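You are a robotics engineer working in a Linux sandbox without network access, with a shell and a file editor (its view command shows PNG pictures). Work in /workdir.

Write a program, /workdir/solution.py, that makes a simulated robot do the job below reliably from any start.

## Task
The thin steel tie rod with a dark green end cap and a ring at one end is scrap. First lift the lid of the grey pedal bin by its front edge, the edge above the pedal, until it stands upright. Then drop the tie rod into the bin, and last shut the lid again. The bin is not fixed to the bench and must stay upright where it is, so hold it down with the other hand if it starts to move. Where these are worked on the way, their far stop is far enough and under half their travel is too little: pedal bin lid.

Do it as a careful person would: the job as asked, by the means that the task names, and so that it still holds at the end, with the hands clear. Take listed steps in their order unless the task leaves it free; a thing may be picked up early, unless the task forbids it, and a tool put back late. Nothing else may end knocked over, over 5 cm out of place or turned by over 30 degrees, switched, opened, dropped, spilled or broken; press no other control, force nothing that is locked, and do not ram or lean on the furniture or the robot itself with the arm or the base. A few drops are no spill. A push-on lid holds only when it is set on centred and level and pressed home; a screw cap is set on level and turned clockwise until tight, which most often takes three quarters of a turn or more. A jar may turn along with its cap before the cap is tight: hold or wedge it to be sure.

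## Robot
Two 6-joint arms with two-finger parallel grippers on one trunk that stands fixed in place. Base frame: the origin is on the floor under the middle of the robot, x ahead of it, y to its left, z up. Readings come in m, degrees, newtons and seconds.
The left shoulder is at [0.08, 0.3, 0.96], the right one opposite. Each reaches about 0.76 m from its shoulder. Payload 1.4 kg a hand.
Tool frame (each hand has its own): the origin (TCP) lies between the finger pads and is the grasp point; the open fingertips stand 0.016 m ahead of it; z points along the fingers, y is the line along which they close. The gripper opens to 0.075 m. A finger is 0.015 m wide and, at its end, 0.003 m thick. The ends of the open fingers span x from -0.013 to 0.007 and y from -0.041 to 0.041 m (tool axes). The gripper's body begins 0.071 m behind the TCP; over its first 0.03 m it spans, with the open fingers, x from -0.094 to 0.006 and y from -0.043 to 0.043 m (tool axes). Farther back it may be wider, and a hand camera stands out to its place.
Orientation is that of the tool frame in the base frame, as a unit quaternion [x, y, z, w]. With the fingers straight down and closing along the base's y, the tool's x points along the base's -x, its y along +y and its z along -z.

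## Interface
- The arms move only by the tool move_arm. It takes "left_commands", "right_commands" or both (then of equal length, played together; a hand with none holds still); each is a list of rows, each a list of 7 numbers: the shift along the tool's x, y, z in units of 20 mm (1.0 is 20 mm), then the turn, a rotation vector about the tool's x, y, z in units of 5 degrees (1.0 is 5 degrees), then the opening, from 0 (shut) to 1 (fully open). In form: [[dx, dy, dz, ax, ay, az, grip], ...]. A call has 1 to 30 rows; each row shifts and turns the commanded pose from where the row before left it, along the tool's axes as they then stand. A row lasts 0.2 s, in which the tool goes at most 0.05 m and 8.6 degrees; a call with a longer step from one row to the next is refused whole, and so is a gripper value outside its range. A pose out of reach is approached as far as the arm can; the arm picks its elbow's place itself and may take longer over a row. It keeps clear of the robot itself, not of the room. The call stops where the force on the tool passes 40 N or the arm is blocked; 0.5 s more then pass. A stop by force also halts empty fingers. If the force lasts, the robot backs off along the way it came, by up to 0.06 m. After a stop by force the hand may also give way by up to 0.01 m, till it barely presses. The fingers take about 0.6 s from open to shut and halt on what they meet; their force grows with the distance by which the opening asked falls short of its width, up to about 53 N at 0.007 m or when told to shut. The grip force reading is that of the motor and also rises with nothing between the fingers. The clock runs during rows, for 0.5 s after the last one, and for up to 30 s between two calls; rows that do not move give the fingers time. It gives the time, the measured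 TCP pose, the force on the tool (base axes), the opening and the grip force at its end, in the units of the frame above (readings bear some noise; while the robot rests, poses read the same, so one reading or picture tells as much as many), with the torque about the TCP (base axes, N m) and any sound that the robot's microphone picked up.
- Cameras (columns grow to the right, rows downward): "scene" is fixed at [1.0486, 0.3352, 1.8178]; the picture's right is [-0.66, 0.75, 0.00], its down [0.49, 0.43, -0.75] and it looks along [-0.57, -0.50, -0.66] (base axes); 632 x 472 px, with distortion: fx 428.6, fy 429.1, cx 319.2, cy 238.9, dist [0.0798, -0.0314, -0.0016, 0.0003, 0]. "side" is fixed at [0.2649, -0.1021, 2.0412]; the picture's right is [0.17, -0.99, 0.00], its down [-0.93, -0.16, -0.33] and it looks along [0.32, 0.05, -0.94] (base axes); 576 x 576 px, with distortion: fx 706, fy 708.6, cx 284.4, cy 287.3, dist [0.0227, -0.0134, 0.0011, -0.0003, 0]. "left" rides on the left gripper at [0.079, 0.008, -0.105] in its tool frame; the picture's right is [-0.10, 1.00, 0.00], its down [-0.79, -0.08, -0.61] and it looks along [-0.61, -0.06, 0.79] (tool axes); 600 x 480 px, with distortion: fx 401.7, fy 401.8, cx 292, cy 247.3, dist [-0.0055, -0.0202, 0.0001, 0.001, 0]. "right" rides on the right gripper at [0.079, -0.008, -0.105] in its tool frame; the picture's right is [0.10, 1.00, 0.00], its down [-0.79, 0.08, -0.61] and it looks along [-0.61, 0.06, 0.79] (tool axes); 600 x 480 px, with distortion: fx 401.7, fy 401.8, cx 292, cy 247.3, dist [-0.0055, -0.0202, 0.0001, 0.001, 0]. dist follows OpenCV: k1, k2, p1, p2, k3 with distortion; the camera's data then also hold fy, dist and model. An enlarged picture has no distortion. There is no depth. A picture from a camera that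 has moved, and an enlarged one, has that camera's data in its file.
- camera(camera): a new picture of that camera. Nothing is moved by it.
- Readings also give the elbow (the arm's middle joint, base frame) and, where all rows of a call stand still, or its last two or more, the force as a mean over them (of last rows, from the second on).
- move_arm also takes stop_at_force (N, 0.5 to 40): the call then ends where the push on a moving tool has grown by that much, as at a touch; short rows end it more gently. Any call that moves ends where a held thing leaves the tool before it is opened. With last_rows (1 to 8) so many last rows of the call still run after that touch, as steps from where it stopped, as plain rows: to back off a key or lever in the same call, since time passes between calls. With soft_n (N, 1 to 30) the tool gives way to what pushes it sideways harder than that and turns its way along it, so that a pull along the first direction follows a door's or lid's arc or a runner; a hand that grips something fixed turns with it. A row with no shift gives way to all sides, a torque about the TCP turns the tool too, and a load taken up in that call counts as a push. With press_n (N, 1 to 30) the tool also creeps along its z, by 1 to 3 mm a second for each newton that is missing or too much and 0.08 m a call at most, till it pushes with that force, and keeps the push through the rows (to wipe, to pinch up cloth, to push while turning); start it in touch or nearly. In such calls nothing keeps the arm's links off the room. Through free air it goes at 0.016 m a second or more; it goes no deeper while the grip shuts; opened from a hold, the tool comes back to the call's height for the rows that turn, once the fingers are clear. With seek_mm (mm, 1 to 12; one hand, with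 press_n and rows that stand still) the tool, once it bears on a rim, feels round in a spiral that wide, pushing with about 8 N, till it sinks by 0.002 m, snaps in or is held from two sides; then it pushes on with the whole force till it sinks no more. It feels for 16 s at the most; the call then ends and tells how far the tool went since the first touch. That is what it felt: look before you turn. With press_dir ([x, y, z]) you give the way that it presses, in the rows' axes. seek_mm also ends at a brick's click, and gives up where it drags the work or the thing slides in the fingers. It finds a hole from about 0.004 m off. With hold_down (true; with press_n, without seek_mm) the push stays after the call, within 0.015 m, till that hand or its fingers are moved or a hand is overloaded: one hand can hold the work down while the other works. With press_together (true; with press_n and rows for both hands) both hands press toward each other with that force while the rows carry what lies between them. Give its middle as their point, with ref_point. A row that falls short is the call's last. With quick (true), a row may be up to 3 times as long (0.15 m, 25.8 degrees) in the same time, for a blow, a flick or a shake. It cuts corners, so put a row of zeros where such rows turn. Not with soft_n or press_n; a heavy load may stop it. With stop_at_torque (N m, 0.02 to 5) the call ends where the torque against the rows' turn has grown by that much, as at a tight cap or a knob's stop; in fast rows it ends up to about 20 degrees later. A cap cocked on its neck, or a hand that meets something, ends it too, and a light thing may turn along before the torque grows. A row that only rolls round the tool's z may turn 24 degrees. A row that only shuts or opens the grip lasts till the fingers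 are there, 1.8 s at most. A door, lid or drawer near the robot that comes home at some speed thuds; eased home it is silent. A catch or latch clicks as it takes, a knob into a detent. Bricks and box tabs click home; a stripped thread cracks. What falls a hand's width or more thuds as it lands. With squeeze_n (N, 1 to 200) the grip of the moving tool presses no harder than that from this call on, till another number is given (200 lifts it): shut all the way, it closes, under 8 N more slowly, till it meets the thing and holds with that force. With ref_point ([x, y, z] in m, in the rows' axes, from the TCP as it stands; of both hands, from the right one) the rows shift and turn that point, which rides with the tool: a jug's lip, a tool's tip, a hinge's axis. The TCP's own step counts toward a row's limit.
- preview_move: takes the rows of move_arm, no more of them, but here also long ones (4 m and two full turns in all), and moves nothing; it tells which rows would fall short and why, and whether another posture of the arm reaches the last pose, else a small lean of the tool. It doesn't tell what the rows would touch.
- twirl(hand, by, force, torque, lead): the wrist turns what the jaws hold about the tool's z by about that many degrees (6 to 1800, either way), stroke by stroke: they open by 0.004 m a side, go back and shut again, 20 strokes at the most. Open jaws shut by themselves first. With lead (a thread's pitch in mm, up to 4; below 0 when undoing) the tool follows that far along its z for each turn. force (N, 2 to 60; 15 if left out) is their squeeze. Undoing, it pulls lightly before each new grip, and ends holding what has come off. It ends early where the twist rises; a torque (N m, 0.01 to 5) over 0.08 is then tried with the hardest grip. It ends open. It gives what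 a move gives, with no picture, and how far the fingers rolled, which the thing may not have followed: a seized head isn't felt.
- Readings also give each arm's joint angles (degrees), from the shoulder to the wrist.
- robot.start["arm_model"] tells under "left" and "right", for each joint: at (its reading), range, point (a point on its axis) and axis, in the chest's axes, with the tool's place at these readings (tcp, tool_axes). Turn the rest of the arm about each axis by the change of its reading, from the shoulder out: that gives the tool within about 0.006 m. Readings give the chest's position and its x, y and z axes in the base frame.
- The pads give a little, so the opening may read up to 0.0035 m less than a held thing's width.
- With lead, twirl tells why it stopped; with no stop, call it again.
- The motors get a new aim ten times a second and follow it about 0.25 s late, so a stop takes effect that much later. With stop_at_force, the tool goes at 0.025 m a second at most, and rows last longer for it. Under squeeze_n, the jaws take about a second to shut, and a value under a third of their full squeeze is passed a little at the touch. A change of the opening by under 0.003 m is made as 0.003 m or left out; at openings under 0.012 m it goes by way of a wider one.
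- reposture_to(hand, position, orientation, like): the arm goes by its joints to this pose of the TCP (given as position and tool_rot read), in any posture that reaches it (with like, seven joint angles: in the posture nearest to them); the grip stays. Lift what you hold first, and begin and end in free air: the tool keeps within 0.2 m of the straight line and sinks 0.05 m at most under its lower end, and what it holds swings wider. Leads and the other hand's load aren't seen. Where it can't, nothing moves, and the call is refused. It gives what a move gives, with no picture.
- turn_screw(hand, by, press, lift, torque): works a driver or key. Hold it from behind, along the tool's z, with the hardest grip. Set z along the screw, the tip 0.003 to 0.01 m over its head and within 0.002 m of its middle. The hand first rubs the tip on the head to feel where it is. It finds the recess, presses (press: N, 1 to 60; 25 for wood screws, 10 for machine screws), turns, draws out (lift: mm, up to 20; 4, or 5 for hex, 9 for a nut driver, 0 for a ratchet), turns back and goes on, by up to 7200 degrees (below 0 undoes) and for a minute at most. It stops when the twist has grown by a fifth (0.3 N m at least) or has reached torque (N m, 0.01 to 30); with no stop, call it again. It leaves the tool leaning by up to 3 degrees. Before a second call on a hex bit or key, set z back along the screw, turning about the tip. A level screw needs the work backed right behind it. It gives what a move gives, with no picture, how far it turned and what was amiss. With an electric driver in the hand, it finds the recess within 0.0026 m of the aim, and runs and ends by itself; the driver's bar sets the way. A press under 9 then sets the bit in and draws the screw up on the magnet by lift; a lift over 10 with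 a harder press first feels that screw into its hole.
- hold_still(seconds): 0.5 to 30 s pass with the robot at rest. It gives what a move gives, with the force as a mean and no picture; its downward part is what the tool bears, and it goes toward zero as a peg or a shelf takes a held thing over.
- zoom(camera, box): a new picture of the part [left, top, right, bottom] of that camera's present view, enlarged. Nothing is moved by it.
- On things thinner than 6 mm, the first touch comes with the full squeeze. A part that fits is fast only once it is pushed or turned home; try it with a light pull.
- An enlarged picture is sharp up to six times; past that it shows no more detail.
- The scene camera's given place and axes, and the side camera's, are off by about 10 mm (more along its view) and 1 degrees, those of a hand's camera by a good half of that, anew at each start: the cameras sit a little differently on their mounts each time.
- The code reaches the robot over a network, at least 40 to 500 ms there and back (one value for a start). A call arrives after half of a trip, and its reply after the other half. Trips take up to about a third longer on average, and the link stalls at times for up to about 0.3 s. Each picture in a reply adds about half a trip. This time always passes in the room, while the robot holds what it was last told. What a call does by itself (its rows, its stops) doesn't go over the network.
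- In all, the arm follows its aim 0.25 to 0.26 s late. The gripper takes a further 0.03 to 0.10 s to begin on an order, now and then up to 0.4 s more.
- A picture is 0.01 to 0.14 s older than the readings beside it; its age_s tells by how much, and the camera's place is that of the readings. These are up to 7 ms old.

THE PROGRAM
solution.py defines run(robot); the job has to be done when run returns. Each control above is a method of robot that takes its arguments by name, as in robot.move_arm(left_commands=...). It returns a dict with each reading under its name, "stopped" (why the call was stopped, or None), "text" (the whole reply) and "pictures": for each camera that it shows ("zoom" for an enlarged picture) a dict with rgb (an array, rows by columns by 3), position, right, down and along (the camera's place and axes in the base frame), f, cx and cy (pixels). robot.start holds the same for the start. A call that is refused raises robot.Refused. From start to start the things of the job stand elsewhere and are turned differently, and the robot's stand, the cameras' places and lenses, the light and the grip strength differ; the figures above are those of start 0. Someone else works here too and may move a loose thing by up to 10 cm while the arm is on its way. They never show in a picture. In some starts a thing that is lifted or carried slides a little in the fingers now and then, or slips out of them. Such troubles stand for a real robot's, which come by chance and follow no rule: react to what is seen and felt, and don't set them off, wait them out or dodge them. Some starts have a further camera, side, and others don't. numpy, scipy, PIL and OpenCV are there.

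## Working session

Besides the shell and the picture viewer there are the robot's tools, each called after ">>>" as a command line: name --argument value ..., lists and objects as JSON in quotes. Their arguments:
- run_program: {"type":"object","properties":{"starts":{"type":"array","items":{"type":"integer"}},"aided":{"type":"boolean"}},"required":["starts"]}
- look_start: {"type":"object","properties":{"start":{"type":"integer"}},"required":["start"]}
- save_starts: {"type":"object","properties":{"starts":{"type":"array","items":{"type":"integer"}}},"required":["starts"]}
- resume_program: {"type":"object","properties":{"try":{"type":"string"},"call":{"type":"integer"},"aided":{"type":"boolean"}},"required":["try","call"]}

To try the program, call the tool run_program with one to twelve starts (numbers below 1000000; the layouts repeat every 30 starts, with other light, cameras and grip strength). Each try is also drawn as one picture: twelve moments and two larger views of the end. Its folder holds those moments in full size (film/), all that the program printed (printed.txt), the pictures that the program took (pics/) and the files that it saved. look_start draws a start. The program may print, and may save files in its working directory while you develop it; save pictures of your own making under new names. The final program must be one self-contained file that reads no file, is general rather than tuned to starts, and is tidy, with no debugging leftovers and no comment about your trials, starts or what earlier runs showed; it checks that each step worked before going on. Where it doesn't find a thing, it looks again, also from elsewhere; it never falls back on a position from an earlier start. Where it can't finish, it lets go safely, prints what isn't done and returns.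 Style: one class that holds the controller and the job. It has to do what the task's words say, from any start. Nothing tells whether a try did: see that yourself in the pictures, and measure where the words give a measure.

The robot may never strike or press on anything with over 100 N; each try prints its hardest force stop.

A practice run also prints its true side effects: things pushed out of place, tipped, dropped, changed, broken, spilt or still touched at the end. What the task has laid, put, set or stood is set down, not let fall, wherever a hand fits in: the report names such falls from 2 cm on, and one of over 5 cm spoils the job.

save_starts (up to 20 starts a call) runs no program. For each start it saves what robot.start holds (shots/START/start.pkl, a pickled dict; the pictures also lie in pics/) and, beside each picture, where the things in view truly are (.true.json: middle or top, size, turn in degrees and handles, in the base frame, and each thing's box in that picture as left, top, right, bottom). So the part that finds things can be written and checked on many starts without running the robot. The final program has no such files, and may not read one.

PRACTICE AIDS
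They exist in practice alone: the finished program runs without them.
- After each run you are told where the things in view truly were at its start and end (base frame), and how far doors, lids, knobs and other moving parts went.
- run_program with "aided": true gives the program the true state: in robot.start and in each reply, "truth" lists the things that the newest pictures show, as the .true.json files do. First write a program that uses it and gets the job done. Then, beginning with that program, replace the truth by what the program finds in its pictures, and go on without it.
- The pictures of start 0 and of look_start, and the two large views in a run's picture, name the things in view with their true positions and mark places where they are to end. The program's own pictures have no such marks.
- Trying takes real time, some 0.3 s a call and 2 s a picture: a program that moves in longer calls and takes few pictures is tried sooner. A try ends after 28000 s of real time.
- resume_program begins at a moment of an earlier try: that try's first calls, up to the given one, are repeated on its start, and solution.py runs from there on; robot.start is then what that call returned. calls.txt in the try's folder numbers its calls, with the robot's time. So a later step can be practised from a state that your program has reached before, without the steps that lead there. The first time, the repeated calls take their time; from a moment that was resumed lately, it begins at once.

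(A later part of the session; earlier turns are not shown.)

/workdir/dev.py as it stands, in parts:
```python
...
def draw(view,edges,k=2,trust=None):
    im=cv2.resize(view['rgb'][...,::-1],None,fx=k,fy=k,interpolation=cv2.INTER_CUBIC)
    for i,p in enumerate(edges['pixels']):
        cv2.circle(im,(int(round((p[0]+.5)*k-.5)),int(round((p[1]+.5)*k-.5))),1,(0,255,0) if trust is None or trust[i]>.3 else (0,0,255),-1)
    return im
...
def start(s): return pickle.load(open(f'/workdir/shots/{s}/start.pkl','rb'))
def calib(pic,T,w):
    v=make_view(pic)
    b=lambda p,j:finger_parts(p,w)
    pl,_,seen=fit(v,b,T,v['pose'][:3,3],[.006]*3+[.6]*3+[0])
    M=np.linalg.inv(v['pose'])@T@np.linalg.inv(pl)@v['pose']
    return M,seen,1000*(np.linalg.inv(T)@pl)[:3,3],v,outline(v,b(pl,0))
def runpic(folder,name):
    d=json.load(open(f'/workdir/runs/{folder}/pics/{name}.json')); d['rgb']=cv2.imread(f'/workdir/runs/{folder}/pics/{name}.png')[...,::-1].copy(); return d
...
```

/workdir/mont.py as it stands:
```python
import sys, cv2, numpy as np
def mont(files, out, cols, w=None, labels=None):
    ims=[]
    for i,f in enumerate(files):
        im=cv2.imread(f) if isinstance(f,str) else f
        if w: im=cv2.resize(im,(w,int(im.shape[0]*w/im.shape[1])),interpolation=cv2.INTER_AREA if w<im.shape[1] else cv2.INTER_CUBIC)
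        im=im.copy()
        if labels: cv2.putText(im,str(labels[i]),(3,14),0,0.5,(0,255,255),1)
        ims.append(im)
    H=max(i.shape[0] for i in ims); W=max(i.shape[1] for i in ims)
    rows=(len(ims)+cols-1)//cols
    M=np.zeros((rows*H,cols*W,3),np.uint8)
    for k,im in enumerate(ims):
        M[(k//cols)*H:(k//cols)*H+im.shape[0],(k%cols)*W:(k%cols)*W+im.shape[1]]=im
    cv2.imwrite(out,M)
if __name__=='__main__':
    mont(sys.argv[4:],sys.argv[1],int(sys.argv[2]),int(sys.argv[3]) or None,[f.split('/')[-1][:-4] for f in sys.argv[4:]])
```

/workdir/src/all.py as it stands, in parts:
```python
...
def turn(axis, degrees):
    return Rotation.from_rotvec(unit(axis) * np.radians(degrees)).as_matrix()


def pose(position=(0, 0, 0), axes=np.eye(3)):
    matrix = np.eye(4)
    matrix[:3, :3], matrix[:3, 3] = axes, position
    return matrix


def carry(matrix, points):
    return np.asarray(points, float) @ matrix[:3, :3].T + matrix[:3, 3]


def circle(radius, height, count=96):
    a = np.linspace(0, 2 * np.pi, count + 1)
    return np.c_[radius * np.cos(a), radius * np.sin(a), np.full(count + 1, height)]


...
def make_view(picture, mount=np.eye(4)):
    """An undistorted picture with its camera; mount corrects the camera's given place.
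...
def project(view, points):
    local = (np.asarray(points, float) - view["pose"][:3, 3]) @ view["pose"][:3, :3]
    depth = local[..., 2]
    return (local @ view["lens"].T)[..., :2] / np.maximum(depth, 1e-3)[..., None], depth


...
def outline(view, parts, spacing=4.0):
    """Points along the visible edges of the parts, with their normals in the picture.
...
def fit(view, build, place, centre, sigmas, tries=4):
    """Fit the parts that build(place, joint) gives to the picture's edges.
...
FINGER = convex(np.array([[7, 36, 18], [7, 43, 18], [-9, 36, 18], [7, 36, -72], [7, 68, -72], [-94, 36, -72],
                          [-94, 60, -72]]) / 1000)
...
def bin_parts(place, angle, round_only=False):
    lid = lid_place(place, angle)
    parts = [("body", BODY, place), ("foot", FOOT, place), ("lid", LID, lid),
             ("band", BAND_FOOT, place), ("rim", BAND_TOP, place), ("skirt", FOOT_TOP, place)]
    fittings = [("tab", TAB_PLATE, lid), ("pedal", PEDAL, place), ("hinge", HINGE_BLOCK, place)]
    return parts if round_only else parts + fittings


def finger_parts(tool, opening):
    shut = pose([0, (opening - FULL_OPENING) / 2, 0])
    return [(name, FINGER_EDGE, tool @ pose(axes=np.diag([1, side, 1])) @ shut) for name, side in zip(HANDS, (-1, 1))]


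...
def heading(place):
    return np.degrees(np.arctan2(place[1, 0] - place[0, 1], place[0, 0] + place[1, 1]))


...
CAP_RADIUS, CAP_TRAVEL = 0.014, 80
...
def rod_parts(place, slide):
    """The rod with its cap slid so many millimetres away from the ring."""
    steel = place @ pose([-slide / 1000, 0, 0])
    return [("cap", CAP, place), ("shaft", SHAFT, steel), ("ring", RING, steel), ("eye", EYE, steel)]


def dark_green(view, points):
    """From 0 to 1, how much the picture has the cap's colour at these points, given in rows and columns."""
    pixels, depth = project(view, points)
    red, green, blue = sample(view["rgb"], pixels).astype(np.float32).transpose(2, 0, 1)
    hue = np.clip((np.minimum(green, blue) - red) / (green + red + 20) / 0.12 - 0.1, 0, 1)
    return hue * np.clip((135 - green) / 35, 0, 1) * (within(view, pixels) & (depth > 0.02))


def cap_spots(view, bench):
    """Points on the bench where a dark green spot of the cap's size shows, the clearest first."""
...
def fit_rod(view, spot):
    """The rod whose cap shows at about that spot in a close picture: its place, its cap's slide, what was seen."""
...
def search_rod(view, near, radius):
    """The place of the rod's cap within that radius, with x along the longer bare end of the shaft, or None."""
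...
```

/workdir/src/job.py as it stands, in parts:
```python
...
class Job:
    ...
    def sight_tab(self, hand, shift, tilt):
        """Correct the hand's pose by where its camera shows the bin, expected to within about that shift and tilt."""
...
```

```bash
cd /workdir && cat dev.py ed.py log.py opt_noside.py summ.py && ls runs | tail -12 && cat runs/011_start39/log.txt | head -80
```

```text
import numpy as np, cv2, pickle, json, glob, time
from mont import mont
np.set_printoptions(precision=4,suppress=True,linewidth=200)
for n in ('head','vision','models','arm','job'): exec(compile(open(f'/workdir/src/{n}.py').read(),f'/workdir/src/{n}.py','exec'))
def tr(e,n):
    for t in e['truth'] or []:
        if t['name']==n: return t
def tool(e,h): return pose(e['read'][h+'_position'],Rotation.from_quat(e['read'][h+'_tool_rot']).as_matrix())
def draw(view,edges,k=2,trust=None):
    im=cv2.resize(view['rgb'][...,::-1],None,fx=k,fy=k,interpolation=cv2.INTER_CUBIC)
    for i,p in enumerate(edges['pixels']):
        cv2.circle(im,(int(round((p[0]+.5)*k-.5)),int(round((p[1]+.5)*k-.5))),1,(0,255,0) if trust is None or trust[i]>.3 else (0,0,255),-1)
    return im
STARTS=[1,2,3,5,7,12,14,17]
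def load(s): return pickle.load(open(f'/workdir/data/{s}.pkl','rb'))
def start(s): return pickle.load(open(f'/workdir/shots/{s}/start.pkl','rb'))
def calib(pic,T,w):
    v=make_view(pic)
    b=lambda p,j:finger_parts(p,w)
    pl,_,seen=fit(v,b,T,v['pose'][:3,3],[.006]*3+[.6]*3+[0])
    M=np.linalg.inv(v['pose'])@T@np.linalg.inv(pl)@v['pose']
    return M,seen,1000*(np.linalg.inv(T)@pl)[:3,3],v,outline(v,b(pl,0))
def runpic(folder,name):
    d=json.load(open(f'/workdir/runs/{folder}/pics/{name}.json')); d['rgb']=cv2.imread(f'/workdir/runs/{folder}/pics/{name}.png')[...,::-1].copy(); return d
class Fake:
    class Refused(Exception): pass
    def __init__(s,st):
        s.start=st; s.r={k:v for k,v in st.items() if k not in('pictures',)}; s.arms={h:make_arm(st,h) for h in HANDS}
        s.T={h:pose(st[h+'_position'],Rotation.from_quat(st[h+'_tool_rot']).as_matrix()) for h in HANDS}; s.trace={h:[] for h in HANDS}; s.rows=0
    def move_arm(s,**kw):
        s.r=dict(s.r)
        for h in HANDS:
            a=s.arms[h]
            for row in kw.get(h+'_commands',[]):
                s.T[h]=s.T[h]@pose(np.array(row[:3])*.02,Rotation.from_rotvec(np.array(row[3:6])*5,degrees=True).as_matrix()); s.rows+=1
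                s.trace[h].append(s.T[h]); s.r[h+'_grip_width']=row[6]*.075
            if kw.get(h+'_commands'):
                q=np.array(s.r[h+'_joint angles'],float); q[a['joints']]=solve(a,s.T[h][None])[0][0]
                s.r[h+'_joint angles']=q; s.r[h+'_position']=s.T[h][:3,3]; s.r[h+'_tool_rot']=Rotation.from_matrix(s.T[h][:3,:3]).as_quat()
        s.r['stopped']=None; return s.r
def fakejob(s,binxy,hd=0,lid=0):
    fm=Job.fit_mount; Job.fit_mount=lambda *a:(1,np.eye(4))
    j=Job(Fake(start(s))); Job.fit_mount=fm
    j.bin=pose([*binxy,.75],turn([0,0,1],hd)); j.lid=lid; return j
def sub(p,a,b):
    p='/workdir/src/'+p; s=open(p).read(); assert s.count(a)==1,(p,a,s.count(a)); open(p,'w').write(s.replace(a,b))
def cut(p,a,b,new):
    p='/workdir/src/'+p; s=open(p).read(); i=s.index(a); j=s.index(b,i) if b else len(s); open(p,'w').write(s[:i]+new+s[j:])
import time as _time, pickle as _pickle
np.set_printoptions(precision=3, suppress=True, linewidth=200)
_LOG = []
_DEPTH = [0]
_FITS = []
_fit0 = fit


def _short(v):
    if isinstance(v, np.ndarray) and v.shape == (4, 4):
        return f"P{np.round(v[:3, 3], 4).tolist()}h{heading(v):.1f}"
    if isinstance(v, (list, tuple, range, np.ndarray)):
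        v = list(v)
        return "[" + ",".join(_short(x) for x in v[:3]) + ("..]" if len(v) > 3 else "]")
    if isinstance(v, (float, np.floating)):
        return f"{v:.4g}"
    return str(v)


def _say(text):
    _LOG.append(text)
    open("log.txt", "a").write(text + "\n")


def fit(view, build, place, centre, sigmas, tries=4):
    out = _fit0(view, build, place, centre, sigmas, tries)
    _FITS.append((view, build(out[0], out[1]), out[2]))
    return out


def _draw(name):
    if not _FITS:
        return ""
    view, parts, seen = _FITS[-1]
    edges = outline(view, parts)
    im = np.ascontiguousarray(view["rgb"][..., ::-1]).copy()
    for p in edges["pixels"]:
        cv2.circle(im, (int(round(p[0])), int(round(p[1]))), 1, (0, 255, 0), -1)
    cv2.imwrite(f"fit_{len(_LOG):03d}_{name}.jpg", im)
    _FITS.clear()
    return " seen " + " ".join(f"{k}:{v:.2f}" for k, v in sorted(seen.items()))


def _wrap(name):
    inner = getattr(Job, name)

    def outer(self, *args, **kw):
        t0, c0 = _time.process_time(), self.reading["clock"]
        _DEPTH[0] += 1
        if name in ("sight_tab", "sight_rod", "measure_bin", "look_over", "spot_rod", "spot_bin"):
            _FITS.clear()
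        try:
            out = inner(self, *args, **kw)
            res = _short(out)
            return out
        except Exception as e:
            res = f"!! {type(e).__name__} {e}"
            raise
        finally:
            _DEPTH[0] -= 1
            extra = ""
            hand = args[0] if args and isinstance(args[0], str) and args[0] in HANDS else None
            if name in ("swing_lid", "take_tab"):
                hand = self.lid_hand
            if name in ("drop_rod",):
                hand = self.rod_hand
                extra += " heard " + self.heard
            if hand:
                shift, twist = self.errors[hand]
                extra += (f" | tool {np.round(self.tool(hand)[:3, 3], 4)} F {np.array(self.reading[hand + '_force'])} w {self.width(hand):.4f}"
                          f" err {np.round(1000 * shift[:3, 3], 1)} {np.round(Rotation.from_matrix(twist[:3, :3]).as_rotvec(degrees=True), 1)}"
                          f" q {np.round(self.angles(hand)).astype(int)}")
            if name in ("sight_tab", "sight_rod", "measure_bin", "look_over", "spot_rod", "spot_bin"):
                extra += _draw(name)
            if name in ("sight_tab", "find_bin", "survey_bin") and self.bin is not None:
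                extra += " bin " + _short(self.bin) + f" lid {self.lid:.1f}"
            if name == "sight_rod":
                extra += " rod " + _short(self.rod)
            _say(f"{self.reading['clock']:6.1f} {'  ' * _DEPTH[0]}{name}({','.join(_short(a) for a in args)}) -> {res} cpu {_time.process_time() - t0:.1f}{extra}")
    outer.__name__ = name
    setattr(Job, name, outer)


for _n in ("find_bin spot_bin measure_bin survey_bin hold_bin plan_tab_grip sight_tab take_tab release_lid swing_lid move_lid "
           "spot_rod look_over scan_for_rod plan_rod_grip plan_drop choose_rod_hand sight_rod pick_rod drop_rod withdraw put_rod_back "
           "open_lid discard_rod shut_lid leave_lid travel go_home settle press set_opening").split():
    if hasattr(Job, _n):
        _wrap(_n)


_fbl0 = fit_bin_and_lid


def fit_bin_and_lid(view, place, angles):
    out = _fbl0(view, place, angles)
    corners = np.array([[0, 0, 0], TAB, HINGE])
    moved = np.linalg.norm(carry(np.linalg.inv(place) @ out[1], corners) - corners, axis=1).max()
    _say(f"         fbl trust {out[0]:.2f} angle {out[2]:.1f} moved {1000 * moved:.1f}")
    return out


_send0 = Job.send


def _send(self, hand, aims, *a, **k):
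    if hand == self.rod_hand:
        P = np.array([x[:3, 3] for x in aims])
        _say(f"         carry min {P.min(0)} max {P.max(0)}")
    return _send0(self, hand, aims, *a, **k)


Job.send = _send
_init0 = Job.__init__


def _init(self, robot):
    _init0(self, robot)
    self.cameras = ["scene"]


Job.__init__ = _init
import sys,re,glob
import numpy as np
for d in sorted(sum((glob.glob(f'/workdir/runs/{a}*') for a in sys.argv[1:]),[])):
    try: L=open(d+'/log.txt').read().splitlines()
    except FileNotFoundError: continue
    def seen(l,*n):
        s=dict(re.findall(r'(\w+):(\d\.\d\d)',l)); return '/'.join(s.get(k,'-')[-2:] for k in n)
    def num(l,key): return np.array(re.search(key+r' \[([^\]]*)\]',l).group(1).split(),float)
    g=lambda n:[l for l in L if re.match(r'\s*[\d.]+\s+'+n+r'\(',l)]
    out=[d.split('/')[-1][9:]]
    out.append('cams%d'%g('spot_bin')[0].count('P['))
    out.append('tab '+' '.join(seen(l,'all','lid','tab') for l in g('sight_tab')))
    out.append('w'+' '.join(re.search(r' w (\S+)',l).group(1)[3:] for l in g('take_tab')+g('pick_rod') if ' w ' in l))
    out.append('lid '+' '.join((re.search(r'-> \[(\S+?),',l).group(1)[:4] if '-> [' in l else 'None')+('*' if 'True' in l else '') for l in g('measure_bin')))
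    out.append('minall '+min(seen(l,'all') for l in g('measure_bin')))
    out.append('Fmax %.0f'%max([np.linalg.norm(num(l,'F')) for l in g('swing_lid') if ' F ' in l]+[0]))
    out.append('rod '+' '.join(seen(l,'all','cap','shaft') for l in g('spot_rod')[:1]+g('look_over')))
    for l,r in zip(g('press'),g('sight_rod')):
        z=float(re.search(r'rod P\[[^,]*,[^,]*, ([\d.]+)',r).group(1)); out.append('dz %.0f F%.0f q%d'%(1000*(num(l,'tool')[2]-z),num(l,'F')[2],num(l,'q')[2]))
    out.append('ERR%d'%sum('!!' in l for l in L) if any('!!' in l for l in L) else '')
    print(' | '.join(out))
010_start34
010_start35
010_start36
010_start37
011_start30
011_start33
011_start36
011_start38
011_start39
011_start40
011_start41
011_start42
   0.0   spot_bin() -> [P[0.6164, -0.2114, 0.7654]h-1.1] cpu 6.5 seen all:0.78 band:0.89 body:0.67 foot:0.66 hinge:0.54 lid:0.88 pedal:0.80 rim:0.91 skirt:0.80 tab:0.73
   0.0 find_bin() -> None cpu 6.5 bin P[0.6128, -0.2106, 0.7654]h-1.1 lid 0.0
   0.0       plan_tab_grip([left,right],[1,-1]) -> [right,1,-3] cpu 0.2
  14.5       travel(right,P[0.4193, -0.1284, 1.1874]h-111.1) -> None cpu 0.2 | tool [ 0.418 -0.131  1.186] F [-1.3 -5.6 -5.2] w 0.0750 err [0. 0. 0.] [0. 0. 0.] q [ 50   3  94  23 159 -61]
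         fbl trust 0.79 angle 0.3 moved 0.9
  14.5       measure_bin([0]) -> [0.2892,False] cpu 0.6 seen all:0.79 band:0.87 body:0.61 foot:0.66 hinge:0.71 lid:0.87 pedal:0.75 rim:0.96 skirt:0.94 tab:0.77
  14.5       sight_tab(right,0.02,2.5) -> None cpu 0.7 | tool [ 0.448 -0.143  1.187] F [-1.3 -5.6 -5.2] w 0.0750 err [ 29.4 -11.8   1. ] [-1.2  0.7 -1.7] q [ 50   3  94  23 159 -61] seen all:0.87 band:0.93 body:0.74 lid:0.82 pedal:0.93 rim:0.96 tab:0.88 bin P[0.6128, -0.2106, 0.7654]h-1.1 lid 0.0
  19.5       travel(right,P[0.481, -0.0583, 1.1564]h-99.1) -> None cpu 0.4 | tool [ 0.477 -0.058  1.165] F [0.3 0.1 3.4] w 0.0750 err [0. 0. 0.] [-1.2  0.7 -1.7] q [ 50  13  94  -6 148 -78]
  19.5       sight_tab(right,0.007,1.5) -> None cpu 0.6 | tool [ 0.479 -0.056  1.163] F [0.3 0.1 3.4] w 0.0750 err [ 1.3  2.8 -1.6] [-1.9  0.5 -1.7] q [ 50  13  94  -6 148 -78] seen all:0.87 band:0.87 body:0.86 lid:0.87 rim:0.94 tab:0.83 bin P[0.5833, -0.1988, 0.7644]h-1.1 lid 0.0
  19.5       plan_tab_grip([right],[1]) -> [right,1,0] cpu 0.0
  24.6       settle(right,P[0.511, -0.0589, 1.1164]h-91.1) -> None cpu 0.0 | tool [ 0.512 -0.058  1.113] F [-0.7 -0.4 -1. ] w 0.0750 err [ 1.3  2.8 -1.6] [-1.9  0.5 -1.7] q [ 45  18 111 -42 136 -90]
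  24.6       sight_tab(right,0.004,1.2) -> None cpu 0.5 | tool [ 0.513 -0.06   1.111] F [-0.7 -0.4 -1. ] w 0.0750 err [ 2.8  1.  -4. ] [-2.3  0.3 -1.7] q [ 45  18 111 -42 136 -90] seen all:0.68 band:0.78 body:0.69 lid:0.46 rim:0.70 tab:0.94 bin P[0.5833, -0.1988, 0.7644]h-1.1 lid 0.0
  28.8       settle(right,P[0.531, -0.0593, 1.1164]h-91.1) -> None cpu 0.0 | tool [ 0.532 -0.059  1.118] F [-2.   0.1 -0.3] w 0.0750 err [ 2.8  1.  -4. ] [-2.3  0.3 -1.7] q [ 43  20 106 -40 134 -90]
  30.0       settle(right,P[0.551, -0.0597, 1.1164]h-91.1) -> None cpu 0.0 | tool [ 0.549 -0.06   1.117] F [-6.1 -4.2 -1.2] w 0.0750 err [ 2.8  1.  -4. ] [-2.3  0.3 -1.7] q [ 42  23 103 -39 133 -90]
  36.2       set_opening(right,0) -> None cpu 0.0 | tool [ 0.551 -0.06   1.117] F [-4.5 -3.8 -0.6] w 0.0050 err [ 2.8  1.  -4. ] [-2.3  0.3 -1.7] q [ 42  23 102 -39 133 -91]
  36.2     take_tab() -> None cpu 3.4 | tool [ 0.548 -0.061  1.121] F [-4.5 -3.8 -0.6] w 0.0050 err [ 0.2 -0.5 -0.8] [-2.3  0.3 -1.7] q [ 42  23 102 -39 133 -91]
         fbl trust 0.80 angle 42.1 moved 2.2
  42.0       measure_bin([35,37,39..]) -> [42.14,False] cpu 0.7 seen all:0.80 band:0.94 body:0.71 foot:0.70 hinge:0.58 lid:0.85 pedal:0.87 rim:0.80 skirt:0.94 tab:0.85
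  42.0     swing_lid(45) -> 42.14 cpu 0.7 | tool [ 0.552 -0.134  1.297] F [ 1.7  3.  -1.4] w 0.0053 err [ 0.2 -0.5 -0.8] [-2.3  0.3 -1.7] q [ 32  13  66   8 124 -46]
         fbl trust 0.77 angle 58.2 moved 1.3
  45.9       measure_bin([50,52,54..]) -> [58.17,False] cpu 0.6 seen all:0.77 band:0.83 body:0.63 foot:0.71 hinge:0.69 lid:0.83 pedal:0.67 rim:0.81 skirt:0.94 tab:0.75
  45.9     swing_lid(60) -> 58.17 cpu 0.6 | tool [ 0.552 -0.191  1.345] F [-0.7 -1.8 -4.8] w 0.0053 err [ 0.2 -0.5 -0.8] [-2.3  0.3 -1.7] q [ 23  14  52  22 115 -30]
         fbl trust 0.76 angle 75.0 moved 2.3
  49.9       measure_bin([66,68,70..]) -> [75.02,False] cpu 0.4 seen all:0.78 band:0.86 body:0.66 foot:0.75 lid:0.76 rim:0.88 skirt:0.84 tab:0.84
  49.9     swing_lid(76) -> 75.02 cpu 0.4 | tool [ 0.553 -0.261  1.375] F [-0.8 -0.5 -6.6] w 0.0055 err [ 0.2 -0.5 -0.8] [-2.3  0.3 -1.7] q [ 10  16  38  34 102 -14]
         fbl trust 0.79 angle 92.6 moved 3.9
  53.8       measure_bin([83,85,87..]) -> [92.56,False] cpu 0.4 seen all:0.79 band:0.76 body:0.80 foot:0.88 lid:0.79 pedal:0.77 rim:0.84 skirt:0.90 tab:0.56
  53.8     swing_lid(93) -> 92.56 cpu 0.4 | tool [ 0.55  -0.343  1.383] F [ 3.8 -0.1  3.4] w 0.0055 err [ 0.2 -0.5 -0.8] [-2.3  0.3 -1.7] q [-6 19 30 38 87  3]
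  53.8   move_lid(93) -> 92.56 cpu 5.5
  53.8 open_lid() -> None cpu 5.5
  53.8   spot_rod() -> P[0.5281, 0.043, 0.7767]h-0.6 cpu 1.1 seen all:0.71 cap:0.82 eye:0.82 ring:0.65 shaft:0.59
  53.8     plan_rod_grip(left,P[0.5281, 0.043, 0.7767]h-0.6) -> P[0.0388, 0.0006, 0.0032]h-52.8 cpu 0.2 | tool [0.401 0.297 0.893] F [-0.3  0.2 -0.7] w 0.0750 err [0. 0. 0.] [0. 0. 0.] q [ 0 27 91 62 90  0]
  53.8     plan_drop(left,P[0.0388, 0.0006, 0.0032]h-52.8) -> P[0.5549, -0.1707, 1.2699]h-44.7 cpu 0.4 | tool [0.401 0.297 0.893] F [-0.3  0.2 -0.7] w 0.0750 err [0. 0. 0.] [0. 0. 0.] q [ 0 27 91 62 90  0]
  53.8   choose_rod_hand(P[0.5281, 0.043, 0.7767]h-0.6) -> left cpu 0.6
  59.6       travel(left,P[0.4369, 0.0953, 0.9194]h-29.8) -> None cpu 0.0 | tool [0.432 0.097 0.921] F [0.  0.9 0.6] w 0.0750 err [0. 0. 0.] [0. 0. 0.] q [28 26 86 48 89 -2]
  59.6     look_over(left,[0.5281,0.04302,0.7767]) -> None cpu 2.2 | tool [0.432 0.097 0.921] F [0.  0.9 0.6] w 0.0750 err [0. 0. 0.] [0. 0. 0.] q [28 26 86 48 89 -2] seen all:0.35 cap:0.38 eye:0.47 ring:0.34 shaft:0.24
  59.6   pick_rod(left) -> !! RuntimeError the rod doesn't lie where the hand can take it cpu 2.2 | tool [0.432 0.097 0.921] F [0.  0.9 0.6] w 0.0750 err [0. 0. 0.] [0. 0. 0.] q [28 26 86 48 89 -2]
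  59.6 discard_rod() -> !! RuntimeError the rod doesn't lie where the hand can take it cpu 3.9
  64.6   go_home(left) -> None cpu 0.1 | tool [0.403 0.296 0.892] F [3.8 0.1 1. ] w 0.0750 err [0. 0. 0.] [0. 0. 0.] q [ 0 27 91 61 90  0]
  64.6 withdraw() -> None cpu 0.1
  64.6   spot_rod() -> P[0.5281, 0.043, 0.7768]h-0.6 cpu 1.0 seen all:0.70 cap:0.80 eye:0.82 ring:0.65 shaft:0.59
  64.6     plan_rod_grip(left,P[0.5281, 0.043, 0.7768]h-0.6) -> P[0.0388, 0.0006, 0.0032]h-52.8 cpu 0.2 | tool [0.403 0.296 0.892] F [3.8 0.1 1. ] w 0.0750 err [0. 0. 0.] [0. 0. 0.] q [ 0 27 91 61 90  0]
  64.6     plan_drop(left,P[0.0388, 0.0006, 0.0032]h-52.8) -> P[0.5549, -0.1707, 1.2699]h-44.7 cpu 0.4 | tool [0.403 0.296 0.892] F [3.8 0.1 1. ] w 0.0750 err [0. 0. 0.] [0. 0. 0.] q [ 0 27 91 61 90  0]
  64.6   choose_rod_hand(P[0.5281, 0.043, 0.7768]h-0.6) -> left cpu 0.6
  70.2       travel(left,P[0.4458, 0.099, 0.9301]h-29.8) -> None cpu 0.0 | tool [0.443 0.101 0.932] F [-7.4  5.5 -2.2] w 0.0750 err [0. 0. 0.] [0. 0. 0.] q [27 27 82 52 89 -2]
  70.2     look_over(left,[0.5281,0.04298,0.7768]) -> None cpu 2.0 | tool [0.443 0.101 0.932] F [-7.4  5.5 -2.2] w 0.0750 err [0. 0. 0.] [0. 0. 0.] q [27 27 82 52 89 -2] seen all:0.35 cap:0.28 eye:0.43 ring:0.41 shaft:0.30
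  70.2   pick_rod(left) -> !! RuntimeError the rod doesn't lie where the hand can take it cpu 2.0 | tool [0.443 0.101 0.932] F [-7.4  5.5 -2.2] w 0.0750 err [0. 0. 0.] [0. 0. 0.] q [27 27 82 52 89 -2]
  70.2 discard_rod() -> !! RuntimeError the rod doesn't lie where the hand can take it cpu 3.7
  75.7   go_home(left) -> None cpu 0.1 | tool [0.403 0.299 0.889] F [ 4.2 -0.3 -1.5] w 0.0750 err [0. 0. 0.] [0. 0. 0.] q [ 0 27 91 61 90  0]
  75.7 withdraw() -> None cpu 0.1
  75.7   spot_rod() -> P[0.5281, 0.043, 0.7768]h-0.6 cpu 1.0 seen all:0.71 cap:0.81 eye:0.82 ring:0.65 shaft:0.59
  75.7     plan_rod_grip(left,P[0.5281, 0.043, 0.7768]h-0.6) -> P[0.0388, 0.0006, 0.0032]h-52.8 cpu 0.2 | tool [0.403 0.299 0.889] F [ 4.2 -0.3 -1.5] w 0.0750 err [0. 0. 0.] [0. 0. 0.] q [ 0 27 91 61 90  0]
  75.7     plan_drop(left,P[0.0388, 0.0006, 0.0032]h-52.8) -> P[0.5549, -0.1707, 1.2699]h-44.7 cpu 0.4 | tool [0.403 0.299 0.889] F [ 4.2 -0.3 -1.5] w 0.0750 err [0. 0. 0.] [0. 0. 0.] q [ 0 27 91 61 90  0]
  75.7   choose_rod_hand(P[0.5281, 0.043, 0.7768]h-0.6) -> left cpu 0.6
  80.7       travel(left,P[0.4269, 0.0873, 0.9262]h-29.8) -> None cpu 0.0 | tool [0.423 0.09  0.919] F [-3.3  2.5 -3.7] w 0.0750 err [0. 0. 0.] [0. 0. 0.] q [30 26 87 49 90  0]
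  80.7     look_over(left,[0.5281,0.04299,0.7768]) -> None cpu 2.0 | tool [0.423 0.09  0.919] F [-3.3  2.5 -3.7] w 0.0750 err [0. 0. 0.] [0. 0. 0.] q [30 26 87 49 90  0] seen all:0.37 cap:0.45 eye:0.29 ring:0.38 shaft:0.36
  80.7   pick_rod(left) -> !! RuntimeError the rod doesn't lie where the hand can take it cpu 2.0 | tool [0.423 0.09  0.919] F [-3.3  2.5 -3.7] w 0.0750 err [0. 0. 0.] [0. 0. 0.] q [30 26 87 49 90  0]
  80.7 discard_rod() -> !! RuntimeError the rod doesn't lie where the hand can take it cpu 3.7
  85.5   go_home(left) -> None cpu 0.0 | tool [0.403 0.298 0.893] F [2.7 0.  1.1] w 0.0750 err [0. 0. 0.] [0. 0. 0.] q [ 0 27 91 61 90  0]
  85.5 withdraw() -> None cpu 0.0
  85.5   spot_rod() -> P[0.5281, 0.043, 0.7769]h-0.6 cpu 1.0 seen all:0.71 cap:0.80 eye:0.83 ring:0.65 shaft:0.59
  85.5     plan_rod_grip(left,P[0.5281, 0.043, 0.7769]h-0.6) -> P[0.0388, 0.0006, 0.0032]h-52.8 cpu 0.2 | tool [0.403 0.298 0.893] F [2.7 0.  1.1] w 0.0750 err [0. 0. 0.] [0. 0. 0.] q [ 0 27 91 61 90  0]
  85.5     plan_drop(left,P[0.0388, 0.0006, 0.0032]h-52.8) -> P[0.5549, -0.1707, 1.2699]h-44.7 cpu 0.3 | tool [0.403 0.298 0.893] F [2.7 0.  1.1] w 0.0750 err [0. 0. 0.] [0. 0. 0.] q [ 0 27 91 61 90  0]
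  85.5   choose_rod_hand(P[0.5281, 0.043, 0.7769]h-0.6) -> left cpu 0.5
  90.4       travel(left,P[0.4348, 0.1084, 0.925]h-29.8) -> None cpu 0.0 | tool [0.431 0.11  0.919] F [ 1.1  0.2 -0.8] w 0.0750 err [0. 0. 0.] [0. 0. 0.] q [27 25 87 49 89 -2]
  90.4     look_over(left,[0.5281,0.04296,0.7769]) -> None cpu 1.8 | tool [0.431 0.11  0.919] F [ 1.1  0.2 -0.8] w 0.0750 err [0. 0. 0.] [0. 0. 0.] q [27 25 87 49 89 -2] seen all:0.44 cap:0.35 eye:0.65 ring:0.49 shaft:0.30
  90.4   pick_rod(left) -> !! RuntimeError the rod doesn't lie where the hand can take it cpu 1.8 | tool [0.431 0.11  0.919] F [ 1.1  0.2 -0.8] w 0.0750 err [0. 0. 0.] [0. 0. 0.] q [27 25 87 49 89 -2]
  90.4 discard_rod() -> !! RuntimeError the rod doesn't lie where the hand can take it cpu 3.3
  95.0   go_home(left) -> None cpu 0.1 | tool [0.405 0.298 0.897] F [-0.9 -0.8  0.2] w 0.0750 err [0. 0. 0.] [0. 0. 0.] q [ 0 26 91 62 90  0]
  95.0 withdraw() -> None cpu 0.1
  95.0   spot_rod() -> P[0.5281, 0.043, 0.7768]h-0.5 cpu 1.1 seen all:0.71 cap:0.81 eye:0.82 ring:0.65 shaft:0.59
  95.0     plan_rod_grip(left,P[0.5281, 0.043, 0.7768]h-0.5) -> P[0.0388, 0.0006, 0.0032]h-52.8 cpu 0.2 | tool [0.405 0.298 0.897] F [-0.9 -0.8  0.2] w 0.0750 err [0. 0. 0.] [0. 0. 0.] q [ 0 26 91 62 90  0]
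  95.0     plan_drop(left,P[0.0388, 0.0006, 0.0032]h-52.8) -> P[0.5549, -0.1707, 1.2699]h-44.7 cpu 0.3 | tool [0.405 0.298 0.897] F [-0.9 -0.8  0.2] w 0.0750 err [0. 0. 0.] [0. 0. 0.] q [ 0 26 91 62 90  0]
  95.0   choose_rod_hand(P[0.5281, 0.043, 0.7768]h-0.5) -> left cpu 0.5
 100.2       travel(left,P[0.4416, 0.0878, 0.9308]h-29.8) -> None cpu 0.0 | tool [0.438 0.09  0.931] F [-3.9  2.2 -1.2] w 0.0750 err [0. 0. 0.] [0. 0. 0.] q [29 27 82 51 90 -1]
 100.2     look_over(left,[0.5281,0.04298,0.7768]) -> None cpu 1.8 | tool [0.438 0.09  0.931] F [-3.9  2.2 -1.2] w 0.0750 err [0. 0. 0.] [0. 0. 0.] q [29 27 82 51 90 -1] seen all:0.35 cap:0.31 eye:0.44 ring:0.43 shaft:0.25
 100.2   pick_rod(left) -> !! RuntimeError the rod doesn't lie where the hand can take it cpu 1.8 | tool [0.438 0.09  0.931] F [-3.9  2.2 -1.2] w 0.0750 err [0. 0. 0.] [0. 0. 0.] q [29 27 82 51 90 -1]
 100.2 discard_rod() -> !! RuntimeError the rod doesn't lie where the hand can take it cpu 3.5
 105.1   go_home(left) -> None cpu 0.1 | tool [0.403 0.299 0.889] F [ 0.  -1.1 -0.6] w 0.0750 err [0. 0. 0.] [0. 0. 0.] q [ 0 28 91 61 90  0]
 105.1 withdraw() -> None cpu 0.1
```

View /workdir/runs/011_start39/pics/035_left.png

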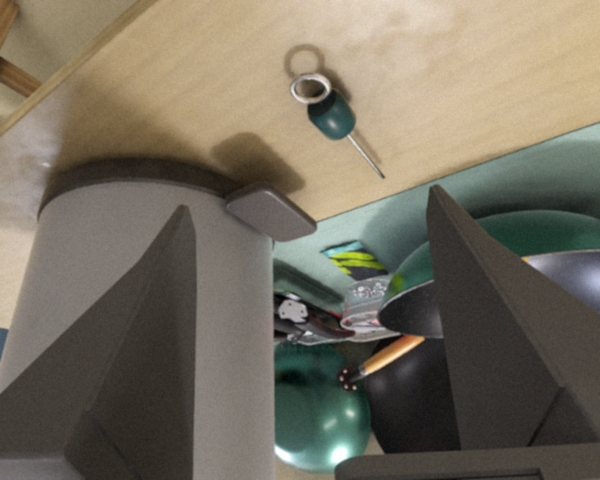

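```bash
cd /workdir && cat > t30.py <<'E'
from dev import *
s=39
st=start(s)
T=pose(st['left_position'],Rotation.from_quat(st['left_tool_rot']).as_matrix())
M=calib(st['pictures']['left'],T,st['left_grip_width'])[0]
import os
names=sorted(f[:-4] for f in os.listdir('runs/011_start39/pics') if f.endswith('left.png'))
print(names)
v=make_view(runpic('011_start39','035_left'),M)
near=np.array([0.5281,0.043,0.7767])
sp=cap_spots(v,near[2]-CAP_RADIUS)
print(sp, project(v,sp)[0])
for spot in sp:
    pl,sl,seen=fit_rod(v,spot)
    print(pl[:3,3],heading(pl),sl,{k:round(x,2) for k,x in seen.items()},[dark_green(v, carry(pl, circle(r, 0))[None]).mean() for r in (0.008, 0.032)])
E
python3 t30.py
```

```text
['000_left', '035_left', '042_left', '048_left', '054_left', '060_left', '066_left']
[[ 0.76    0.036   0.7767]
 [ 0.514   0.072   0.7767]
 [ 0.786   0.19    0.7767]
 [ 0.724   0.138   0.7767]
 [ 0.86   -0.216   0.7767]
 [ 0.898  -0.174   0.7767]
 [ 0.67    0.062   0.7767]] [[417.8722 276.6141]
 [335.1886 119.3483]
 [578.6168 240.8002]
 [509.0559 230.5018]
 [287.939  346.1804]
 [322.8944 346.7125]
 [410.0176 232.459 ]]
[0.7593 0.0336 0.7772] 29.73679674792579 64.91694052424049 {'cap': 0.37, 'shaft': 0.49, 'ring': 0.63, 'eye': 0.59, 'all': 0.51} [np.float32(0.99990183), np.float32(0.17219444)]
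[0.5146 0.0731 0.7767] 0.14899142590962225 -2.281981008707178 {'cap': 0.27, 'shaft': 0.41, 'ring': 0.34, 'eye': 0.73, 'all': 0.42} [np.float32(0.82268703), np.float32(0.0)]
[0.7856 0.1898 0.773 ] 25.913094648322975 80.15739448537371 {'cap': 0.27, 'shaft': 0.26, 'ring': 0.36, 'eye': 0.42, 'all': 0.32} [np.float32(0.9532993), np.float32(0.3570514)]
[0.7242 0.1376 0.7754] -151.32442267508722 79.46820658819598 {'cap': 0.34, 'shaft': 0.23, 'ring': 0.34, 'eye': 0.48, 'all': 0.34} [np.float32(0.9536268), np.float32(0.34062132)]
[ 0.8606 -0.2152  0.7771] -110.33433931296761 79.98174500083316 {'cap': 0.42, 'shaft': 0.69, 'ring': 0.54, 'eye': 0.45, 'all': 0.55} [np.float32(0.97465044), np.float32(0.37332138)]
[ 0.898  -0.1737  0.7765] -99.90280296089506 80.62911219819453 {'cap': 0.38, 'shaft': 0.58, 'ring': 0.76, 'eye': 0.77, 'all': 0.6} [np.float32(1.0), np.float32(0.4403755)]
[0.6702 0.0619 0.7785] -103.93786366758405 79.96992176263592 {'cap': 0.3, 'shaft': 0.28, 'ring': 0.36, 'eye': 0.47, 'all': 0.34} [np.float32(0.54048604), np.float32(0.17156291)]
```

```bash
cd /workdir && cat >> t30.py <<'E'
ims=[]
for z in (0.7767,0.76,0.745,0.73,0.715):
    near[2]=z
    sp=cap_spots(v,z-CAP_RADIUS); spot=sp[np.argmin(np.linalg.norm(sp-near,axis=1))]
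    pl,sl,seen=fit_rod(v,spot)
    print(z,pl[:3,3],heading(pl),sl,{k:round(x,2) for k,x in seen.items()})
    im=draw(v,outline(v,rod_parts(pl,sl)),3)[100:620,750:1250]
    ims.append(im)
cv2.imwrite('/tmp/a.png',np.hstack(ims)[::1,::1])
print(v['pose'][:3,3])
E
python3 t30.py | tail -6; grep -h -i -A6 "rod" runs/011_start39/printed.txt | head -5; ls runs/011_start39
```

```text
0.7767 [0.5146 0.0731 0.7767] 0.14899142590962225 -2.281981008707178 {'shaft': 0.41, 'ring': 0.34, 'cap': 0.27, 'eye': 0.73, 'all': 0.42}
0.76 [0.5277 0.0653 0.7562] 0.6156707123152724 0.11324572260004516 {'shaft': 0.55, 'ring': 0.54, 'cap': 0.36, 'eye': 0.61, 'all': 0.51}
0.745 [0.5377 0.0583 0.7382] 0.8563278961836761 -1.9257187320381388 {'shaft': 0.64, 'ring': 0.75, 'cap': 0.79, 'eye': 0.43, 'all': 0.66}
0.73 [0.5485 0.0537 0.7258] 0.9808682766618543 -1.086019531245567 {'shaft': 0.66, 'ring': 0.67, 'cap': 0.83, 'eye': 0.5, 'all': 0.68}
0.715 [0.5596 0.0492 0.7125] 0.7065641661858398 1.6255298820753958 {'shaft': 0.69, 'ring': 0.67, 'cap': 0.61, 'eye': 0.51, 'all': 0.62}
[0.3508 0.147  0.9866]
discard_rod: the rod doesn't lie where the hand can take it
discard_rod: the rod doesn't lie where the hand can take it
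discard_rod: the rod doesn't lie where the hand can take it
discard_rod: the rod doesn't lie where the hand can take it
discard_rod: the rod doesn't lie where the hand can take it
calls.txt
film
film.png
fit_000_spot_bin.jpg
fit_005_measure_bin.jpg
fit_006_sight_tab.jpg
fit_008_sight_tab.jpg
fit_011_sight_tab.jpg
fit_017_measure_bin.jpg
fit_020_measure_bin.jpg
fit_023_measure_bin.jpg
fit_026_measure_bin.jpg
fit_030_spot_rod.jpg
fit_035_look_over.jpg
fit_040_spot_rod.jpg
fit_045_look_over.jpg
fit_050_spot_rod.jpg
fit_055_look_over.jpg
fit_060_spot_rod.jpg
fit_065_look_over.jpg
fit_070_spot_rod.jpg
fit_075_look_over.jpg
fit_080_spot_rod.jpg
fit_085_look_over.jpg
fit_092_measure_bin.jpg
fit_095_measure_bin.jpg
fit_098_measure_bin.jpg
fit_101_measure_bin.jpg
fit_110_measure_bin.jpg
log.txt
pics
printed.txt
solution.py
```

View /tmp/a.png

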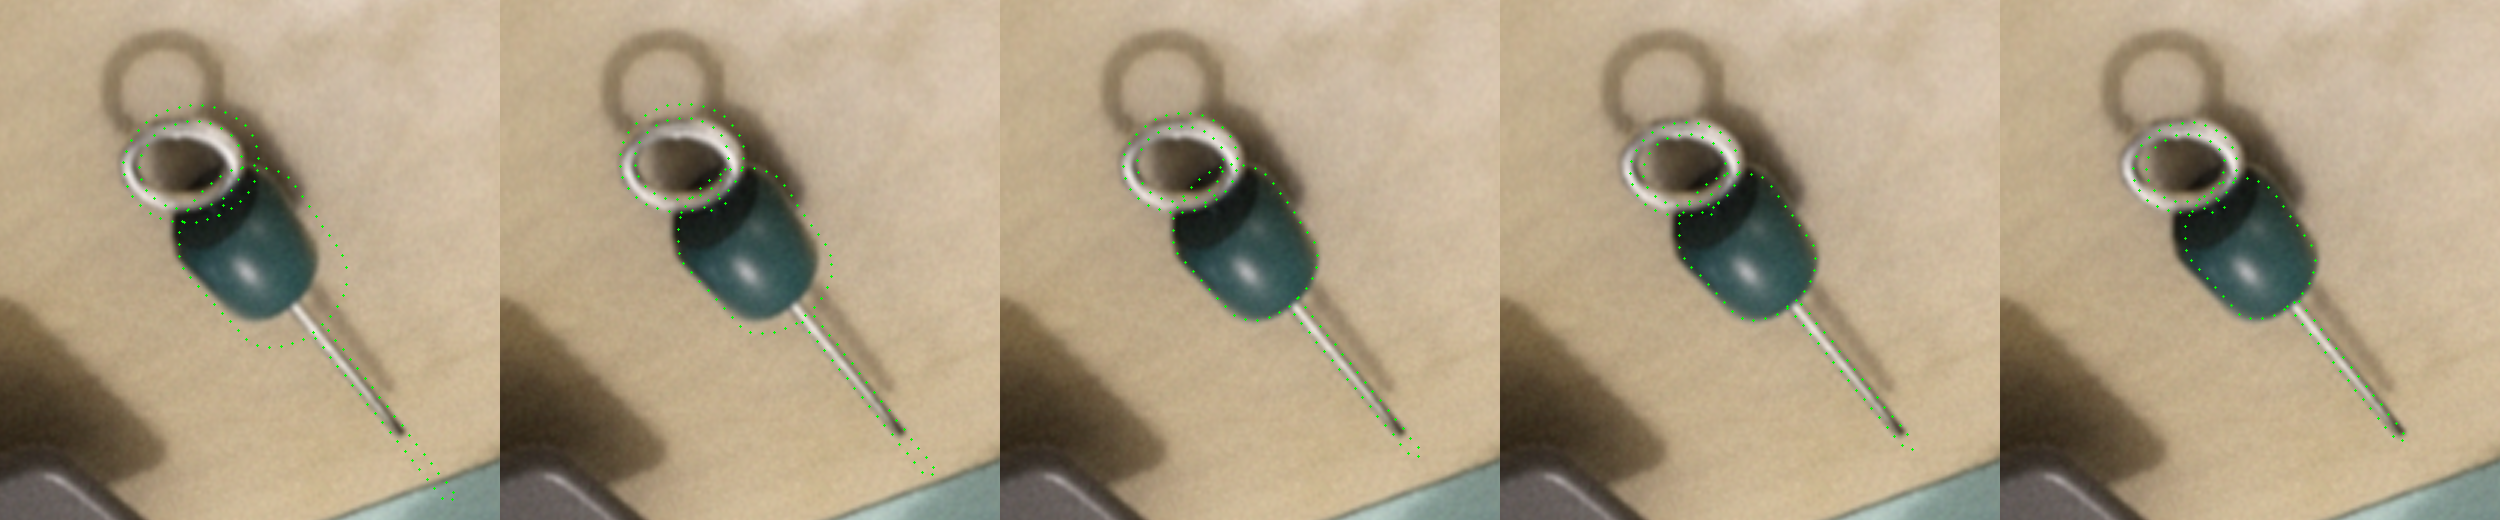

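```bash
cd /workdir && cat > t31.py <<'E'
from dev import *
import os,re,sys
TRUE={0:(0.6,-0.2),1:(0.55,-0.15),2:(0.6,-0.15)}
ims=[]
for d in sorted(glob.glob('runs/009*')+glob.glob('runs/01[01]*')):
    f=d.split('/')[-1]; s=int(f.split('start')[1])
    L=open(d+'/log.txt').read().splitlines()
    names=sorted(x[:-4] for x in os.listdir(d+'/pics') if x.endswith('left.png'))
    if len(names)<2: continue
    try: st=start(s)
    except FileNotFoundError: print(f,'no start'); continue
    T=pose(st['left_position'],Rotation.from_quat(st['left_tool_rot']).as_matrix())
    M=calib(st['pictures']['left'],T,st['left_grip_width'])[0]
    cam=np.linalg.inv(T)@make_view(st['pictures']['left'])['pose']
    l=[x for x in L if 'sight_tab(' in x][-1]; m=re.search(r'bin P\[([^\]]*)\]h(\S+)',l)
    B=pose([float(x) for x in m.group(1).split(',')],turn([0,0,1],float(m.group(2))))
    pic=runpic(f,names[1]); Tl=make_view(pic)['pose']@np.linalg.inv(cam)
    v=make_view(pic,M); v['masks']=[(FINGER,p) for _,_,p in finger_parts(Tl,.075)]
    t0=time.time()
    pl,_,seen=fit(v,lambda p,_:bin_parts(p,93),B,Tl[:3,3],[0.012]*3+[3]*3+[0],tries=8)
    true=B@np.linalg.inv(pl)@Tl
    ims.append(cv2.resize(draw(v,outline(v,bin_parts(pl,93)),1),None,fx=.6,fy=.6))
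    tw=Rotation.from_matrix(Tl[:3,:3].T@true[:3,:3]).as_rotvec(degrees=True)
    v['pose']=B@np.linalg.inv(pl)@v['pose']
    near=carry(B,[0,0,CAP_RADIUS])+[-0.055,0.243,0]
    r=search_rod(v,near,0.25)
    print(f[4:],{k[:3]:round(x,2) for k,x in sorted(seen.items())},np.round(1000*(true-Tl)[:3,3]),tw.round(1),'rod',None if r is None else (np.round(1000*(r[:3,3]-near)),round(heading(r))),'Bz',round(1000*(B[2,3]-.75)))
while len(ims)%5: ims.append(ims[0]*0)
cv2.imwrite('/tmp/a.png',np.vstack([np.hstack(ims[i:i+5]) for i in range(0,len(ims),5)]))
E
python3 t31.py
```

```text
start1 {'all': 0.67, 'bod': 0.75, 'foo': 0.62, 'ped': 0.66, 'ski': 0.62} [ 4.  5. -1.] [ 0.   2.4 -0.8] rod (array([10., -4., -7.]), -1) Bz 6
start20 {'all': 0.77, 'bod': 0.81, 'foo': 0.78, 'ped': 0.7, 'ski': 0.76} [ 3.  3. -5.] [-0.9  2.3 -2.2] rod (array([ 4., -2., -5.]), 0) Bz 0
start23 {'all': 0.73, 'bod': 0.75, 'foo': 0.71, 'ped': 0.68, 'ski': 0.78} [10. -4. -4.] [-1.2 -0.6 -1.5] rod (array([ 6., -0., -4.]), 0) Bz -5
start25 {'all': 0.71, 'bod': 0.76, 'foo': 0.72, 'ped': 0.66, 'ski': 0.71} [ 5.  1. -4.] [-0.3  0.3 -1. ] rod (array([ 4., -1., -4.]), 0) Bz -2
start3 {'all': 0.73, 'bod': 0.78, 'foo': 0.68, 'ped': 0.73, 'ski': 0.7} [ 7. -5.  0.] [-0.8 -0.6  1.1] rod (array([ 9., -4., -4.]), 0) Bz -1
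start4 {'all': 0.73, 'bod': 0.71, 'foo': 0.76, 'ped': 0.68, 'ski': 0.77} [13. -7. -7.] [-1.9 -0.6 -1.8] rod (array([ 6.,  0., -4.]), 0) Bz -8
start31 {'all': 0.75, 'bod': 0.8, 'foo': 0.7, 'ped': 0.74, 'ski': 0.73} [ 1.  6. -1.] [-0.9  3.1 -2.3] rod (array([ 8., -4., -6.]), 0) Bz 6
start32 {'all': 0.75, 'bod': 0.83, 'foo': 0.72, 'ped': 0.67, 'ski': 0.75} [ 1. 15. -5.] [-0.7  2.9  0.1] rod (array([ 1., -2., -3.]), 0) Bz 3
start34 {'all': 0.69, 'bod': 0.67, 'foo': 0.73, 'ped': 0.62, 'ski': 0.74} [12. -4. -6.] [-1.6 -0.6 -1.4] rod (array([ 9.,  1., -6.]), 0) Bz -7
start35 {'all': 0.7, 'bod': 0.83, 'foo': 0.72, 'ped': 0.5, 'ski': 0.71} [ 0.  7. -8.] [-2.8  0.8  3.1] rod (array([-3.,  4., -4.]), 1) Bz -2
start37 {'all': 0.67, 'bod': 0.62, 'foo': 0.68, 'ped': 0.67, 'ski': 0.71} [  4.   4. -13.] [-0.4  3.5  0.3] rod (array([ 1.,  0., -4.]), 0) Bz -4
start30 {'all': 0.67, 'bod': 0.71, 'foo': 0.69, 'ped': 0.63, 'ski': 0.64} [ 6. -4.  6.] [-0.9 -0.9  1.8] rod (array([ 6., -4., -6.]), 0) Bz 5
start33 {'all': 0.69, 'bod': 0.66, 'foo': 0.76, 'ped': 0.67, 'ski': 0.67} [ 6. -5.  2.] [-1.1 -1.   0.3] rod (array([12., -5., -6.]), 0) Bz 0
start36 {'all': 0.74, 'bod': 0.8, 'foo': 0.73, 'ped': 0.72, 'ski': 0.65} [-2. 10. -2.] [-1.   4.2  1.1] rod (array([ 6., -4., -4.]), 0) Bz 7
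start38 {'all': 0.74, 'bod': 0.72, 'foo': 0.77, 'ped': 0.69, 'ski': 0.77} [10. -1.  6.] [ 0.  -2.6 -1.6] rod (array([ 5., -2., -2.]), 0) Bz 0
start39 {'all': 0.63, 'bod': 0.6, 'foo': 0.68, 'ped': 0.64, 'ski': 0.63} [-6. -8. 16.] [ 0.7 -5.8 -0. ] rod (array([13., -2., -7.]), -1) Bz 14
start40 {'all': 0.67, 'bod': 0.6, 'foo': 0.61, 'ped': 0.65, 'ski': 0.82} [ 6. -2.  5.] [ 0.7  0.2 -2.3] rod (array([12., -3., -6.]), -2) Bz 7
start41 {'all': 0.72, 'bod': 0.74, 'foo': 0.69, 'ped': 0.66, 'ski': 0.78} [ 10.  10. -14.] [-1.7  1.4 -1.2] rod (array([-3.,  5., -3.]), 0) Bz -7
start42 {'all': 0.68, 'bod': 0.71, 'foo': 0.7, 'ped': 0.69, 'ski': 0.61} [-4. 13. -3.] [ 2.8  4.5 -2.9] rod (array([ 5., -5., -5.]), 0) Bz 6
```

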